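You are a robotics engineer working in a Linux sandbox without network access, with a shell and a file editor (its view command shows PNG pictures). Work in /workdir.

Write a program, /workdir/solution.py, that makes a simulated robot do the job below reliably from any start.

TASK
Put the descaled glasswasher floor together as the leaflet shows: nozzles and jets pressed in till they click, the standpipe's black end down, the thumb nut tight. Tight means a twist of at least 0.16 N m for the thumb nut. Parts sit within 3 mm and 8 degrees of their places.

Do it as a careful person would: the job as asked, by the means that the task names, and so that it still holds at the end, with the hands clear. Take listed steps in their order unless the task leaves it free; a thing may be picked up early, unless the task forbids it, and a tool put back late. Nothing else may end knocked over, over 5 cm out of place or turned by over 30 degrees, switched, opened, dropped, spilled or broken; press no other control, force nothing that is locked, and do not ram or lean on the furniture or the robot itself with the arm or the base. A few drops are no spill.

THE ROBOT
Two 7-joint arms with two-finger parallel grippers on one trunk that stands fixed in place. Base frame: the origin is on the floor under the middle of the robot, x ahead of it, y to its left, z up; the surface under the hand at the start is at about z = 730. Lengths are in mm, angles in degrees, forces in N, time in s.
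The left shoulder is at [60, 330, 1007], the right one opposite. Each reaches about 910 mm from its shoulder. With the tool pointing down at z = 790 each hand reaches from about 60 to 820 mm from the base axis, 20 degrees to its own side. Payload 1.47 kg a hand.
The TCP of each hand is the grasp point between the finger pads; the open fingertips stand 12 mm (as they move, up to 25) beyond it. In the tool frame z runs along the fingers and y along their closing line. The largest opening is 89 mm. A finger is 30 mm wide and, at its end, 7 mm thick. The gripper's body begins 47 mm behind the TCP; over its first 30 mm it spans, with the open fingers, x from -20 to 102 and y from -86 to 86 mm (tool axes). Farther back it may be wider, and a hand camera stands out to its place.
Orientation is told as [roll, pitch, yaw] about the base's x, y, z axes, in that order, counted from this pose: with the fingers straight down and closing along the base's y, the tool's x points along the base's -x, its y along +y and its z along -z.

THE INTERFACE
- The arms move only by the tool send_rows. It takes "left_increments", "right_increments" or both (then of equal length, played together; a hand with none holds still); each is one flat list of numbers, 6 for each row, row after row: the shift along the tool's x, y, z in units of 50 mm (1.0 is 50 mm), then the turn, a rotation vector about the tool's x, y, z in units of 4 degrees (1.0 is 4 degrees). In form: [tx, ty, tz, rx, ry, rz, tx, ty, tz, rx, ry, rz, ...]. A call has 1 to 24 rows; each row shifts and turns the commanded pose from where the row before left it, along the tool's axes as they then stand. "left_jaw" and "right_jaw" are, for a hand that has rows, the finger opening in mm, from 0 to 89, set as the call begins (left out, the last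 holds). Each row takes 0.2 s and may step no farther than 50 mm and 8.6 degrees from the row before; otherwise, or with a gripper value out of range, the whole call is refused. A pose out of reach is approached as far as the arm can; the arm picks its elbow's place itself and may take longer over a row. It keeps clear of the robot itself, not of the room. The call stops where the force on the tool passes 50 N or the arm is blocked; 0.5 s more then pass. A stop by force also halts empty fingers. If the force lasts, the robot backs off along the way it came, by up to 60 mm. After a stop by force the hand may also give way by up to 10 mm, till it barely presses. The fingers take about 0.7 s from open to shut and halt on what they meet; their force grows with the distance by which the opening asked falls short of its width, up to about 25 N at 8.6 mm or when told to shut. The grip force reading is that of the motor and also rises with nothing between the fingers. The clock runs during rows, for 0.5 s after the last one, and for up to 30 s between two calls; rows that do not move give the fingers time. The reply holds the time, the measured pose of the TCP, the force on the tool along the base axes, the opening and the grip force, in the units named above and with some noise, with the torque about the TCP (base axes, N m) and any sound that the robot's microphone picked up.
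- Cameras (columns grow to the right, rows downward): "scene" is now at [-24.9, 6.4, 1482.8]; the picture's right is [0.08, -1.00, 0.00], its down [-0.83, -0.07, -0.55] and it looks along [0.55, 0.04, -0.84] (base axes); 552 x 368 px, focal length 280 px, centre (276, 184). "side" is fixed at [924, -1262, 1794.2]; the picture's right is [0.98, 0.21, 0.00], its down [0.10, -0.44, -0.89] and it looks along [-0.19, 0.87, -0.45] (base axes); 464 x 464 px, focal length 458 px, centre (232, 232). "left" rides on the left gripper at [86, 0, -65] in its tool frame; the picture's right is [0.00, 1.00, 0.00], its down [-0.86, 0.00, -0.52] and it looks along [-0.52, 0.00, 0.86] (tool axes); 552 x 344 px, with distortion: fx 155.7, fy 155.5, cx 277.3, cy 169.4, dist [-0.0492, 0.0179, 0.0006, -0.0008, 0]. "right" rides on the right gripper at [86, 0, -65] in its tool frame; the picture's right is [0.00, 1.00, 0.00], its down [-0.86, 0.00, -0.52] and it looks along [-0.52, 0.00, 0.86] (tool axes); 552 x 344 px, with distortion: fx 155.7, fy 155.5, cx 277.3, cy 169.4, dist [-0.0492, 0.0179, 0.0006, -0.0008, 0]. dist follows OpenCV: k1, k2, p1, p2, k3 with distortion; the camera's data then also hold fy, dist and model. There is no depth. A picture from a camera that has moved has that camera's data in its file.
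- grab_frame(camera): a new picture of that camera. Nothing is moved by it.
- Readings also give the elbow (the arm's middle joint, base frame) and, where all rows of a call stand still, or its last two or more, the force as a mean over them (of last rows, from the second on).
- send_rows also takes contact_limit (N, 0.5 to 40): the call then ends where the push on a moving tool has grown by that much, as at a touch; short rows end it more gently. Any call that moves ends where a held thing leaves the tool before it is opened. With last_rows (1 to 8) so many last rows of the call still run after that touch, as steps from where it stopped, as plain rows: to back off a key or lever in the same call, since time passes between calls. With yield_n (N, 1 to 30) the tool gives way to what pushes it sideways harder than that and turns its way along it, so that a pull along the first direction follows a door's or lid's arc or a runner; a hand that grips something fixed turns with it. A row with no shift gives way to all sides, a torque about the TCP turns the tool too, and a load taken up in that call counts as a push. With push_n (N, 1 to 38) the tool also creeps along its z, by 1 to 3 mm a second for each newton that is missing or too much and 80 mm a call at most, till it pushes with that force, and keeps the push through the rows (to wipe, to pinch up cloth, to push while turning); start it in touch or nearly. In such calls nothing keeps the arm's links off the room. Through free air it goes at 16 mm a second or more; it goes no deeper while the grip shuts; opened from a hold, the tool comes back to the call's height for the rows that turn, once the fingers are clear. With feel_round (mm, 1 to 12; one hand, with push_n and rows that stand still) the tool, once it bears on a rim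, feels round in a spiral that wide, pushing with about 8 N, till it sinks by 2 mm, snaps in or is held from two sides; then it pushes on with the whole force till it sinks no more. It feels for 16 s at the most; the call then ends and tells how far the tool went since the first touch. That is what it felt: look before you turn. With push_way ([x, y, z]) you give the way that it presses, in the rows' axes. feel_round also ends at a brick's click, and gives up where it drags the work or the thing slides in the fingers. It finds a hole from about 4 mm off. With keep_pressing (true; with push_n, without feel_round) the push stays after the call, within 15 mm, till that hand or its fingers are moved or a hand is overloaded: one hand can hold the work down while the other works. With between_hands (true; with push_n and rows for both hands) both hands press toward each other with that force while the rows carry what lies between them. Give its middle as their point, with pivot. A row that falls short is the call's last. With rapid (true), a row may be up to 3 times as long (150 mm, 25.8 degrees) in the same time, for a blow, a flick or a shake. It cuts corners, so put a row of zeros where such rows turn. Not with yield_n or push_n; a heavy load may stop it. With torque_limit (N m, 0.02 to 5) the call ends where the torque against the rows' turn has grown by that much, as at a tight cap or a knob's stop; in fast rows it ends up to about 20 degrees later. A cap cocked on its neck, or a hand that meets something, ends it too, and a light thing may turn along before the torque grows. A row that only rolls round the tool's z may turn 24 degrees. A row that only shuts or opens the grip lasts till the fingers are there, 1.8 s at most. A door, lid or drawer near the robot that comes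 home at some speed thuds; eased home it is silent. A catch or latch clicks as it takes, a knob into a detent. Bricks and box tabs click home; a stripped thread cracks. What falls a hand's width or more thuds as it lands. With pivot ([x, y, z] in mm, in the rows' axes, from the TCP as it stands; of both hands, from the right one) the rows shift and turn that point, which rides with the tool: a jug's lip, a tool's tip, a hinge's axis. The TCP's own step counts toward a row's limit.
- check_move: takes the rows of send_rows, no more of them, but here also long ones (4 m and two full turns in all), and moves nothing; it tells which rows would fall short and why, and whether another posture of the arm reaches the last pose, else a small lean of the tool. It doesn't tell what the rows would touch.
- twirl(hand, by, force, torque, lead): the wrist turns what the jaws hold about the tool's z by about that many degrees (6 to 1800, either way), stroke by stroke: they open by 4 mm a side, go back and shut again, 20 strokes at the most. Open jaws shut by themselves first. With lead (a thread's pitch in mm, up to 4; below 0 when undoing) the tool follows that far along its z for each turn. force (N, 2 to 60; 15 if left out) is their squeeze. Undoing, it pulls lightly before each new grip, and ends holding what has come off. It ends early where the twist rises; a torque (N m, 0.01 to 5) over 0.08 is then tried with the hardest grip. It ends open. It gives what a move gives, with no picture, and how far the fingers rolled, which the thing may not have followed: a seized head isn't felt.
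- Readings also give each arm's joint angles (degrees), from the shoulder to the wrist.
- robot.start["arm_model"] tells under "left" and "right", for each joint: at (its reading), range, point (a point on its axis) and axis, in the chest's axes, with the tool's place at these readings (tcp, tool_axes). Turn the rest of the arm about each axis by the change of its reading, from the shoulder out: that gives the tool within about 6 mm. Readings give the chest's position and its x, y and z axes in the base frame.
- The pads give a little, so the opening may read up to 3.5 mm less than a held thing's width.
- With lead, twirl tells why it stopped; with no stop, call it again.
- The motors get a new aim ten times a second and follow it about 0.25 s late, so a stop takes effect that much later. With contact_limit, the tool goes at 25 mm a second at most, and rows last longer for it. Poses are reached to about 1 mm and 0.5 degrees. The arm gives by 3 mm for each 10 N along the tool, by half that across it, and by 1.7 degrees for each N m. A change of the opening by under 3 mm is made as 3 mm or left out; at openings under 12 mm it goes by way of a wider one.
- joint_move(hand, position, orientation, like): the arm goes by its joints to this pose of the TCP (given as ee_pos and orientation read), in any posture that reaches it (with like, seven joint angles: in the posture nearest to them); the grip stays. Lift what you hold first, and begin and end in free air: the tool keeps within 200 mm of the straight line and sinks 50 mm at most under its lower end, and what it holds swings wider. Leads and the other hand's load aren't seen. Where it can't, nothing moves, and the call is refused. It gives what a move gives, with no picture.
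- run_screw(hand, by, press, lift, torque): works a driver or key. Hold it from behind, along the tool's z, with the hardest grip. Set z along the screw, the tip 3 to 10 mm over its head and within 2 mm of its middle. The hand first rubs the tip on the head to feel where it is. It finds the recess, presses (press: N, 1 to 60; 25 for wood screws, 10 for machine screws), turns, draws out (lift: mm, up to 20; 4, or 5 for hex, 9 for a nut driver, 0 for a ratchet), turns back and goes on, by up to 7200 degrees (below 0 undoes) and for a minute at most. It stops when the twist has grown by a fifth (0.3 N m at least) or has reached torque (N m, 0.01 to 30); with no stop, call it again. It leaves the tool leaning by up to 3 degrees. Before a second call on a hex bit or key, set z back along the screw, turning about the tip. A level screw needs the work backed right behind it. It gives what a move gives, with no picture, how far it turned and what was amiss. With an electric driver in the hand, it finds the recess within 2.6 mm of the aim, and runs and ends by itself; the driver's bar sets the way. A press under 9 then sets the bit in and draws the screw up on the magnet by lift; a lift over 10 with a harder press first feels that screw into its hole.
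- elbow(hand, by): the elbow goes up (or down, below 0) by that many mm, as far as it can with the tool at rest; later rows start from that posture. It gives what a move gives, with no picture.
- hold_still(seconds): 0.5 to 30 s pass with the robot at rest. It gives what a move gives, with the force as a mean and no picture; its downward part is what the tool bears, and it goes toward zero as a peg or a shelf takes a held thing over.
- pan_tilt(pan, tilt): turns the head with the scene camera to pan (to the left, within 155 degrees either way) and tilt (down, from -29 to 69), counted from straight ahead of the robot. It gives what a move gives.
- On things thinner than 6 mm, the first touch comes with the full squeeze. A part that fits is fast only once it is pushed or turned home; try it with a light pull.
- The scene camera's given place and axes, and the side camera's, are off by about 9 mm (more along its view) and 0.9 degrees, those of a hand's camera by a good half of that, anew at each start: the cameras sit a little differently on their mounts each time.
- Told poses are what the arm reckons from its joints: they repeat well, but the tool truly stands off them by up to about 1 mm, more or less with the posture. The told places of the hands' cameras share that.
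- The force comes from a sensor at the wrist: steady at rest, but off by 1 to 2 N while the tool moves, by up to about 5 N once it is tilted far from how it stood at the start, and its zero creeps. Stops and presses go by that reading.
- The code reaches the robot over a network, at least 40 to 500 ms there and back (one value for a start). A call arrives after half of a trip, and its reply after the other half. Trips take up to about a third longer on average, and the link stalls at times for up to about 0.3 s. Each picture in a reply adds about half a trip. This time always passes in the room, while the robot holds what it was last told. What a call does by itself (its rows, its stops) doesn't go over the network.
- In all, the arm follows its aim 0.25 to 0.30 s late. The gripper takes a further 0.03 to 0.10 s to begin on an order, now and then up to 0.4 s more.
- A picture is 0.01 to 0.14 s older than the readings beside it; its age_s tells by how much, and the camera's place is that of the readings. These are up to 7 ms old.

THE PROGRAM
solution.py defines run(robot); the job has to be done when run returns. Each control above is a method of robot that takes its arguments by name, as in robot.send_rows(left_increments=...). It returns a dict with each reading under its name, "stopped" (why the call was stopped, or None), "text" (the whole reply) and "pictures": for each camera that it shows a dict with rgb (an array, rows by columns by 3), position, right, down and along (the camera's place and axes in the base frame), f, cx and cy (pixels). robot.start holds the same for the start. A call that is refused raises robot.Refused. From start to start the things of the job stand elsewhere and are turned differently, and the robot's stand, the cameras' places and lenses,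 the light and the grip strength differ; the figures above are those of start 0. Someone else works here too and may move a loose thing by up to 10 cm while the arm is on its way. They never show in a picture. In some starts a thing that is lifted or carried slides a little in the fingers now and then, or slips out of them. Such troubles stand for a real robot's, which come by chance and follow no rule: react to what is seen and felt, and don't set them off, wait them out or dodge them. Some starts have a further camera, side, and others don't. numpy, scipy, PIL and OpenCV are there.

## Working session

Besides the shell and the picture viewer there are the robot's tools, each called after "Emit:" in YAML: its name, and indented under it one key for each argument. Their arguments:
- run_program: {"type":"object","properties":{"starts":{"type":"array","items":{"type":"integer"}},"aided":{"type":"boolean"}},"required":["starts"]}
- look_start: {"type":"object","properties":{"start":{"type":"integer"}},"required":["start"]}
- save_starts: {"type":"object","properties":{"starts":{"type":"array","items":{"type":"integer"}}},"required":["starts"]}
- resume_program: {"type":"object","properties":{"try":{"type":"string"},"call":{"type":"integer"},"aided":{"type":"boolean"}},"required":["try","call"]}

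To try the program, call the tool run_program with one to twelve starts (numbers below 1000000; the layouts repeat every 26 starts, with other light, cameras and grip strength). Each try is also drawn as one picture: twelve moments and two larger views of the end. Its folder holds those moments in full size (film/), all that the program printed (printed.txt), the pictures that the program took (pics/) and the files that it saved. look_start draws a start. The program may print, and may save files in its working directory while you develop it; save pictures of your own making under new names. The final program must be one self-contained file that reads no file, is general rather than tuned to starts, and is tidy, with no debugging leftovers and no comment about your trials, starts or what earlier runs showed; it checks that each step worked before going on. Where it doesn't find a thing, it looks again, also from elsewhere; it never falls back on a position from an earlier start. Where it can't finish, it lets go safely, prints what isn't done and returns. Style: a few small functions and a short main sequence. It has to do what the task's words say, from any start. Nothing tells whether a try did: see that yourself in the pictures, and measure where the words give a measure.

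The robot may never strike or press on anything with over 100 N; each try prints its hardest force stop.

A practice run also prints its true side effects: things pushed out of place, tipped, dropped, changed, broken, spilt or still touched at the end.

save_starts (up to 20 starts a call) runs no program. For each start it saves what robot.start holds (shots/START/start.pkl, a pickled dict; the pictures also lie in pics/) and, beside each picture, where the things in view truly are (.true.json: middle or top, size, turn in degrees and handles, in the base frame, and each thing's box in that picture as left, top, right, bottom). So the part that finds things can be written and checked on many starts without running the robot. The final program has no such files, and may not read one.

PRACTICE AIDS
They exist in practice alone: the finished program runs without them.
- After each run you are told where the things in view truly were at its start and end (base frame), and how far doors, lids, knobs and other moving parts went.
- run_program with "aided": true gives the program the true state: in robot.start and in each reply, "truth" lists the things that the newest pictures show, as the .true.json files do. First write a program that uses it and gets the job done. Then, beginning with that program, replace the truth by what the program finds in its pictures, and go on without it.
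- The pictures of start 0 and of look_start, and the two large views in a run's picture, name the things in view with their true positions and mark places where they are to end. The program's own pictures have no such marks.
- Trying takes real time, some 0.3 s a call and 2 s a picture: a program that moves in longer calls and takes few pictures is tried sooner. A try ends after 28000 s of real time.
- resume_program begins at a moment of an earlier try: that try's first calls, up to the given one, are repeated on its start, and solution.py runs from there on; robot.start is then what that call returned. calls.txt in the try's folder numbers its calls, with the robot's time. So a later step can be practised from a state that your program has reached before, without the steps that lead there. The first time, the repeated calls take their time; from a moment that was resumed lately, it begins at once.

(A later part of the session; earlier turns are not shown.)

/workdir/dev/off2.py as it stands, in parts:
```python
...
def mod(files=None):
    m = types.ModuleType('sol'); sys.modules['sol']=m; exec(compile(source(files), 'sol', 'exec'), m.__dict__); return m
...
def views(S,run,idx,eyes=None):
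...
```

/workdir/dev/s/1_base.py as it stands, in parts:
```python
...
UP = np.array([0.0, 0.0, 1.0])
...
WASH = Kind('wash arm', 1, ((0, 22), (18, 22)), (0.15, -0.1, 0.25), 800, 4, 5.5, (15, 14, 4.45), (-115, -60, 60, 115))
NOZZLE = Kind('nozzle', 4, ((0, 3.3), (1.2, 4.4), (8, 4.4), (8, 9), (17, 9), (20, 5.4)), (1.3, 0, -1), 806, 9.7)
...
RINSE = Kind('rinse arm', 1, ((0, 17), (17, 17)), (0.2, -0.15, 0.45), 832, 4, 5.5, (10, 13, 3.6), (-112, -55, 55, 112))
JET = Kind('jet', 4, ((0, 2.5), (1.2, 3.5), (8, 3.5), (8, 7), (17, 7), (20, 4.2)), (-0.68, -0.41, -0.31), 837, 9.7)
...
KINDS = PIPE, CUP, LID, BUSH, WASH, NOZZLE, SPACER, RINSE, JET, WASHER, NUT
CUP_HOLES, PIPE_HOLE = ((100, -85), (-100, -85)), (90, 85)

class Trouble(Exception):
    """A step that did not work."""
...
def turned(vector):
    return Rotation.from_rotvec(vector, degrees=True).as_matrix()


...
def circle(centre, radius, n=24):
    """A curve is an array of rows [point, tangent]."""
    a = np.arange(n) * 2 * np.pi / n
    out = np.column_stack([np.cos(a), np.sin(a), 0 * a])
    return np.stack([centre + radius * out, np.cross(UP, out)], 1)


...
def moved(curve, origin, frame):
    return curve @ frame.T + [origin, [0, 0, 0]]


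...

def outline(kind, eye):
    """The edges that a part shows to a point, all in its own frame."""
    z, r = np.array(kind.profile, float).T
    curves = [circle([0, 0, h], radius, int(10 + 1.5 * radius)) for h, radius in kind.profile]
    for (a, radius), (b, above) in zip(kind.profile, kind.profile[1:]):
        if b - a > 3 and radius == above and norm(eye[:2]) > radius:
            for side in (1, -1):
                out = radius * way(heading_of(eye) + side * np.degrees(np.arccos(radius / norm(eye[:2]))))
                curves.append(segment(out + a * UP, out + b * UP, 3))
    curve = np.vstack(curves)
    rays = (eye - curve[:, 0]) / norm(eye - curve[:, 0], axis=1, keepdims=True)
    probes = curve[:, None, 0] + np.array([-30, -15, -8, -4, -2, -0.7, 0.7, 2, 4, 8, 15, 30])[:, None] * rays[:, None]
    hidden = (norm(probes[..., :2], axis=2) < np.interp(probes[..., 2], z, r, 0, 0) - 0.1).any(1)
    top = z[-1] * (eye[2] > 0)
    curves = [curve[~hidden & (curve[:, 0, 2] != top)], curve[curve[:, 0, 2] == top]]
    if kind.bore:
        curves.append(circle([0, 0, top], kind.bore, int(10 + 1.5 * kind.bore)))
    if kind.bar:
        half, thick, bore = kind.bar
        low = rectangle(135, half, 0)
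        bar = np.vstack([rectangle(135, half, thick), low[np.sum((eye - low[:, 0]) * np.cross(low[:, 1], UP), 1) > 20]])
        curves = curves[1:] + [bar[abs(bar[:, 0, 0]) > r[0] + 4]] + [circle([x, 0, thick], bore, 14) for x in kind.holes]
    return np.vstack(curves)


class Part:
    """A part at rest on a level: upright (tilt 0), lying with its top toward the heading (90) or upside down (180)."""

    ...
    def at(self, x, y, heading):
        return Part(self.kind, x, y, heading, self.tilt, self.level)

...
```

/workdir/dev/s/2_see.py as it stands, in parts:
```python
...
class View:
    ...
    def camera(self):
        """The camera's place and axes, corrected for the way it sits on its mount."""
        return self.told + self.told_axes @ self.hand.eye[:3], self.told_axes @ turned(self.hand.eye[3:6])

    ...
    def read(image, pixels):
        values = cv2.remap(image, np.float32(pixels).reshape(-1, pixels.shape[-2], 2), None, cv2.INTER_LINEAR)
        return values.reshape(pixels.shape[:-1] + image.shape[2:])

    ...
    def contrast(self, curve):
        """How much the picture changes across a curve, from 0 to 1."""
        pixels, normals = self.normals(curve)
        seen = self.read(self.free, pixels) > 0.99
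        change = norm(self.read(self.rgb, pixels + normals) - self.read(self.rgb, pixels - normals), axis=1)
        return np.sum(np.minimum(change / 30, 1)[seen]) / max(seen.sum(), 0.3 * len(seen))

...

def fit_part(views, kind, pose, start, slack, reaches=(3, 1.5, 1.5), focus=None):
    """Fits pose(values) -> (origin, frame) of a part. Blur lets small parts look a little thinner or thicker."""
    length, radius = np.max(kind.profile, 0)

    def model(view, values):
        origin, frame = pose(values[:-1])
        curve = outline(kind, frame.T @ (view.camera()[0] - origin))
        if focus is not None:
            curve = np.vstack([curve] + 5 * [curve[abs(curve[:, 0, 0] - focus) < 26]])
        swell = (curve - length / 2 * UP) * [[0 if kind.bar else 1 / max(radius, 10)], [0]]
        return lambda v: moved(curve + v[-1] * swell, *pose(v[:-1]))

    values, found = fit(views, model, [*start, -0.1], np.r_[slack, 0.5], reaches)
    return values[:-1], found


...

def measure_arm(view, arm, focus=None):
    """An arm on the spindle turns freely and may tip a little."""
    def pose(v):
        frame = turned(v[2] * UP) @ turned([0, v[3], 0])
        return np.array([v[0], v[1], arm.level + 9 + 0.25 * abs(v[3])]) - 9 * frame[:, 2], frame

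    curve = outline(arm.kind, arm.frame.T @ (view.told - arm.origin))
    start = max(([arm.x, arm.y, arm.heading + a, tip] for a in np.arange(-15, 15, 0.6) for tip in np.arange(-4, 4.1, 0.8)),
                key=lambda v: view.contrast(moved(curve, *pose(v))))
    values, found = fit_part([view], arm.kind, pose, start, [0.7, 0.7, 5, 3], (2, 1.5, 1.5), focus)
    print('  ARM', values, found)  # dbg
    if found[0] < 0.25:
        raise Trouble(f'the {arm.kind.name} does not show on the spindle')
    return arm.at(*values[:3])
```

```bash
cd /workdir/dev; python3 - <<'E'
p='s/1_base.py'; t=open(p).read()
t=t.replace('''def outline(kind, eye):
    """The edges that a part shows to a point, all in its own frame."""''','''def outline(kind, eye, filled=()):
    """The edges that a part shows to a point, all in its own frame. Some holes of an arm may be filled."""''')
t=t.replace('''        curves = curves[1:] + [bar[abs(bar[:, 0, 0]) > r[0] + 4]] + [circle([x, 0, thick], bore, 14) for x in kind.holes]
''','''        curves = curves[1:] + [bar[abs(bar[:, 0, 0]) > r[0] + 4]]
        for x in kind.holes:
            foot = np.array([x, 0, thick - 8])
            head = outline(SMALL[kind], eye - foot)[::2] + [foot, [0, 0, 0]]
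            curves.append(head[head[:, 0, 2] >= thick] if x in filled else circle([x, 0, thick], bore, 14))
''')
t=t.replace("CUP_HOLES, PIPE_HOLE =","SMALL, CARRIER = {WASH: NOZZLE, RINSE: JET}, {NOZZLE: WASH, JET: RINSE}\nCUP_HOLES, PIPE_HOLE =")
open(p,'w').write(t)
p='s/2_see.py'; t=open(p).read()
t=t.replace("reaches=(3, 1.5, 1.5), focus=None):","reaches=(3, 1.5, 1.5), filled=(), focus=None):")
t=t.replace("curve = outline(kind, frame.T @ (view.camera()[0] - origin))","curve = outline(kind, frame.T @ (view.camera()[0] - origin), filled)")
a=t.index('def measure_arm')
t=t[:a]+'''def measure_arm(view, arm, filled, focus=None):
    """An arm on the spindle turns freely and may stay tipped a little."""
    def pose(v):
        frame = turned(v[2] * UP) @ turned([0, v[3], 0])
        return np.array([v[0], v[1], arm.level + 9 + 0.25 * abs(v[3])]) - 9 * frame[:, 2], frame

    curve, fits = outline(arm.kind, arm.frame.T @ (view.told - arm.origin), filled), []
    for tip in (0, -2.5, 2.5):
        start = max(([arm.x, arm.y, arm.heading + a, tip] for a in np.arange(-25, 25, 0.5)),
                    key=lambda v: view.contrast(moved(curve, *pose(v))))
        fits.append(fit_part([view], arm.kind, pose, start, [0.7, 0.7, 5, 1.5], (2, 1.5, 1.5), filled, focus))
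    values, found = max(fits, key=lambda result: result[1][0] - 0.01 * abs(result[0][3]))
    print('  ARM', values, found, [(round(float(v[3]), 1), round(float(f[0]), 2)) for v, f in fits])  # dbg
    if found[0] < 0.2:
        raise Trouble(f'the {arm.kind.name} does not show on the spindle')
    return arm.at(*values[:3])
'''
open(p,'w').write(t)
E
cat > t19.py <<'E'
from off2 import *
import time
S=mod()
idx=[38,42,46,50,51,52,65,70,75,82,53,54,83,84,85,92,93,100]; al=[-115,115,-60,60,60,60,112,-112,-55,55]+[None]*8
W=list(S.WASH.holes);R=list(S.RINSE.holes)
fil=[[],[-115],[-115,115],[-115,115,-60],[-115,115,-60],[-115,115,-60],[],[112],[112,-112],[112,-112,-55],W,W,R,R,R,W,R,R]
hd=[321]*6+[330]*4+[321,0,330,275,272,0,272,272]
H,V,st=views(S,'027_start3',idx); fl=st['floor']
for v,i,a,f,h in zip(V,idx,al,fil,hd):
    kind=S.WASH if i<60 or i==92 else S.RINSE
    t=time.time(); S.measure_arm(v,S.Part(kind,fl[0],fl[1],h,level=kind.seat),f,a)
print(time.time()-t)
E
python3 t19.py
```

```text
  ARM [515.26  79.5  320.41  -0.42] [0.62] [(-0.4, 0.62), (-0.4, 0.62), (-0.3, 0.61)]
  ARM [514.8   79.66 320.49  -0.46] [0.54] [(-0.5, 0.54), (-0.6, 0.53), (0.8, 0.53)]
  ARM [514.65  79.86 320.93  -0.69] [0.68] [(-0.7, 0.68), (-0.7, 0.67), (-0.7, 0.66)]
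  ARM [514.01  79.78 321.56   0.24] [0.58] [(0.2, 0.56), (-2.4, 0.44), (0.2, 0.58)]
  ARM [513.71  79.99 321.6   -0.07] [0.59] [(-0.1, 0.59), (-0.5, 0.59), (1.6, 0.55)]
  ARM [515.95  78.1  321.16   0.84] [0.62] [(0.8, 0.62), (-0.1, 0.56), (1.8, 0.55)]
  ARM [515.48  79.99 330.17  -0.36] [0.91] [(-0.4, 0.91), (-0.4, 0.91), (-0.3, 0.91)]
  ARM [515.29  80.12 328.01  -0.24] [0.94] [(-0.2, 0.94), (-0.2, 0.94), (-0.2, 0.94)]
  ARM [514.88  80.92 329.63  -0.1 ] [0.86] [(-0.1, 0.86), (-0.1, 0.85), (-0.1, 0.86)]
  ARM [515.12  80.2  330.59  -0.22] [0.88] [(-0.2, 0.87), (-0.2, 0.87), (-0.2, 0.88)]
  ARM [516.92  79.04 321.94   1.01] [0.48] [(1.0, 0.48), (1.2, 0.47), (1.5, 0.45)]
  ARM [516.52  80.78   0.07   1.12] [0.44] [(-0.1, 0.42), (-0.3, 0.42), (1.1, 0.44)]
  ARM [516.13  79.4  329.61   0.4 ] [0.61] [(0.4, 0.61), (0.4, 0.6), (0.4, 0.61)]
  ARM [515.    79.96 272.3   -0.41] [0.43] [(-0.5, 0.41), (-0.4, 0.43), (-0.2, 0.42)]
  ARM [514.89  79.74 271.76  -0.16] [0.49] [(-0.2, 0.48), (-0.2, 0.49), (-0.2, 0.48)]
  ARM [515.73  80.52  -0.22  -0.14] [0.43] [(0.1, 0.42), (-0.1, 0.43), (1.3, 0.4)]
  ARM [514.87  80.21 271.76  -0.25] [0.49] [(-0.3, 0.49), (-0.3, 0.48), (-0.2, 0.48)]
  ARM [515.31  80.24 271.76  -0.17] [0.5] [(-0.2, 0.5), (-0.2, 0.5), (-0.2, 0.5)]
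0.11825704574584961
```

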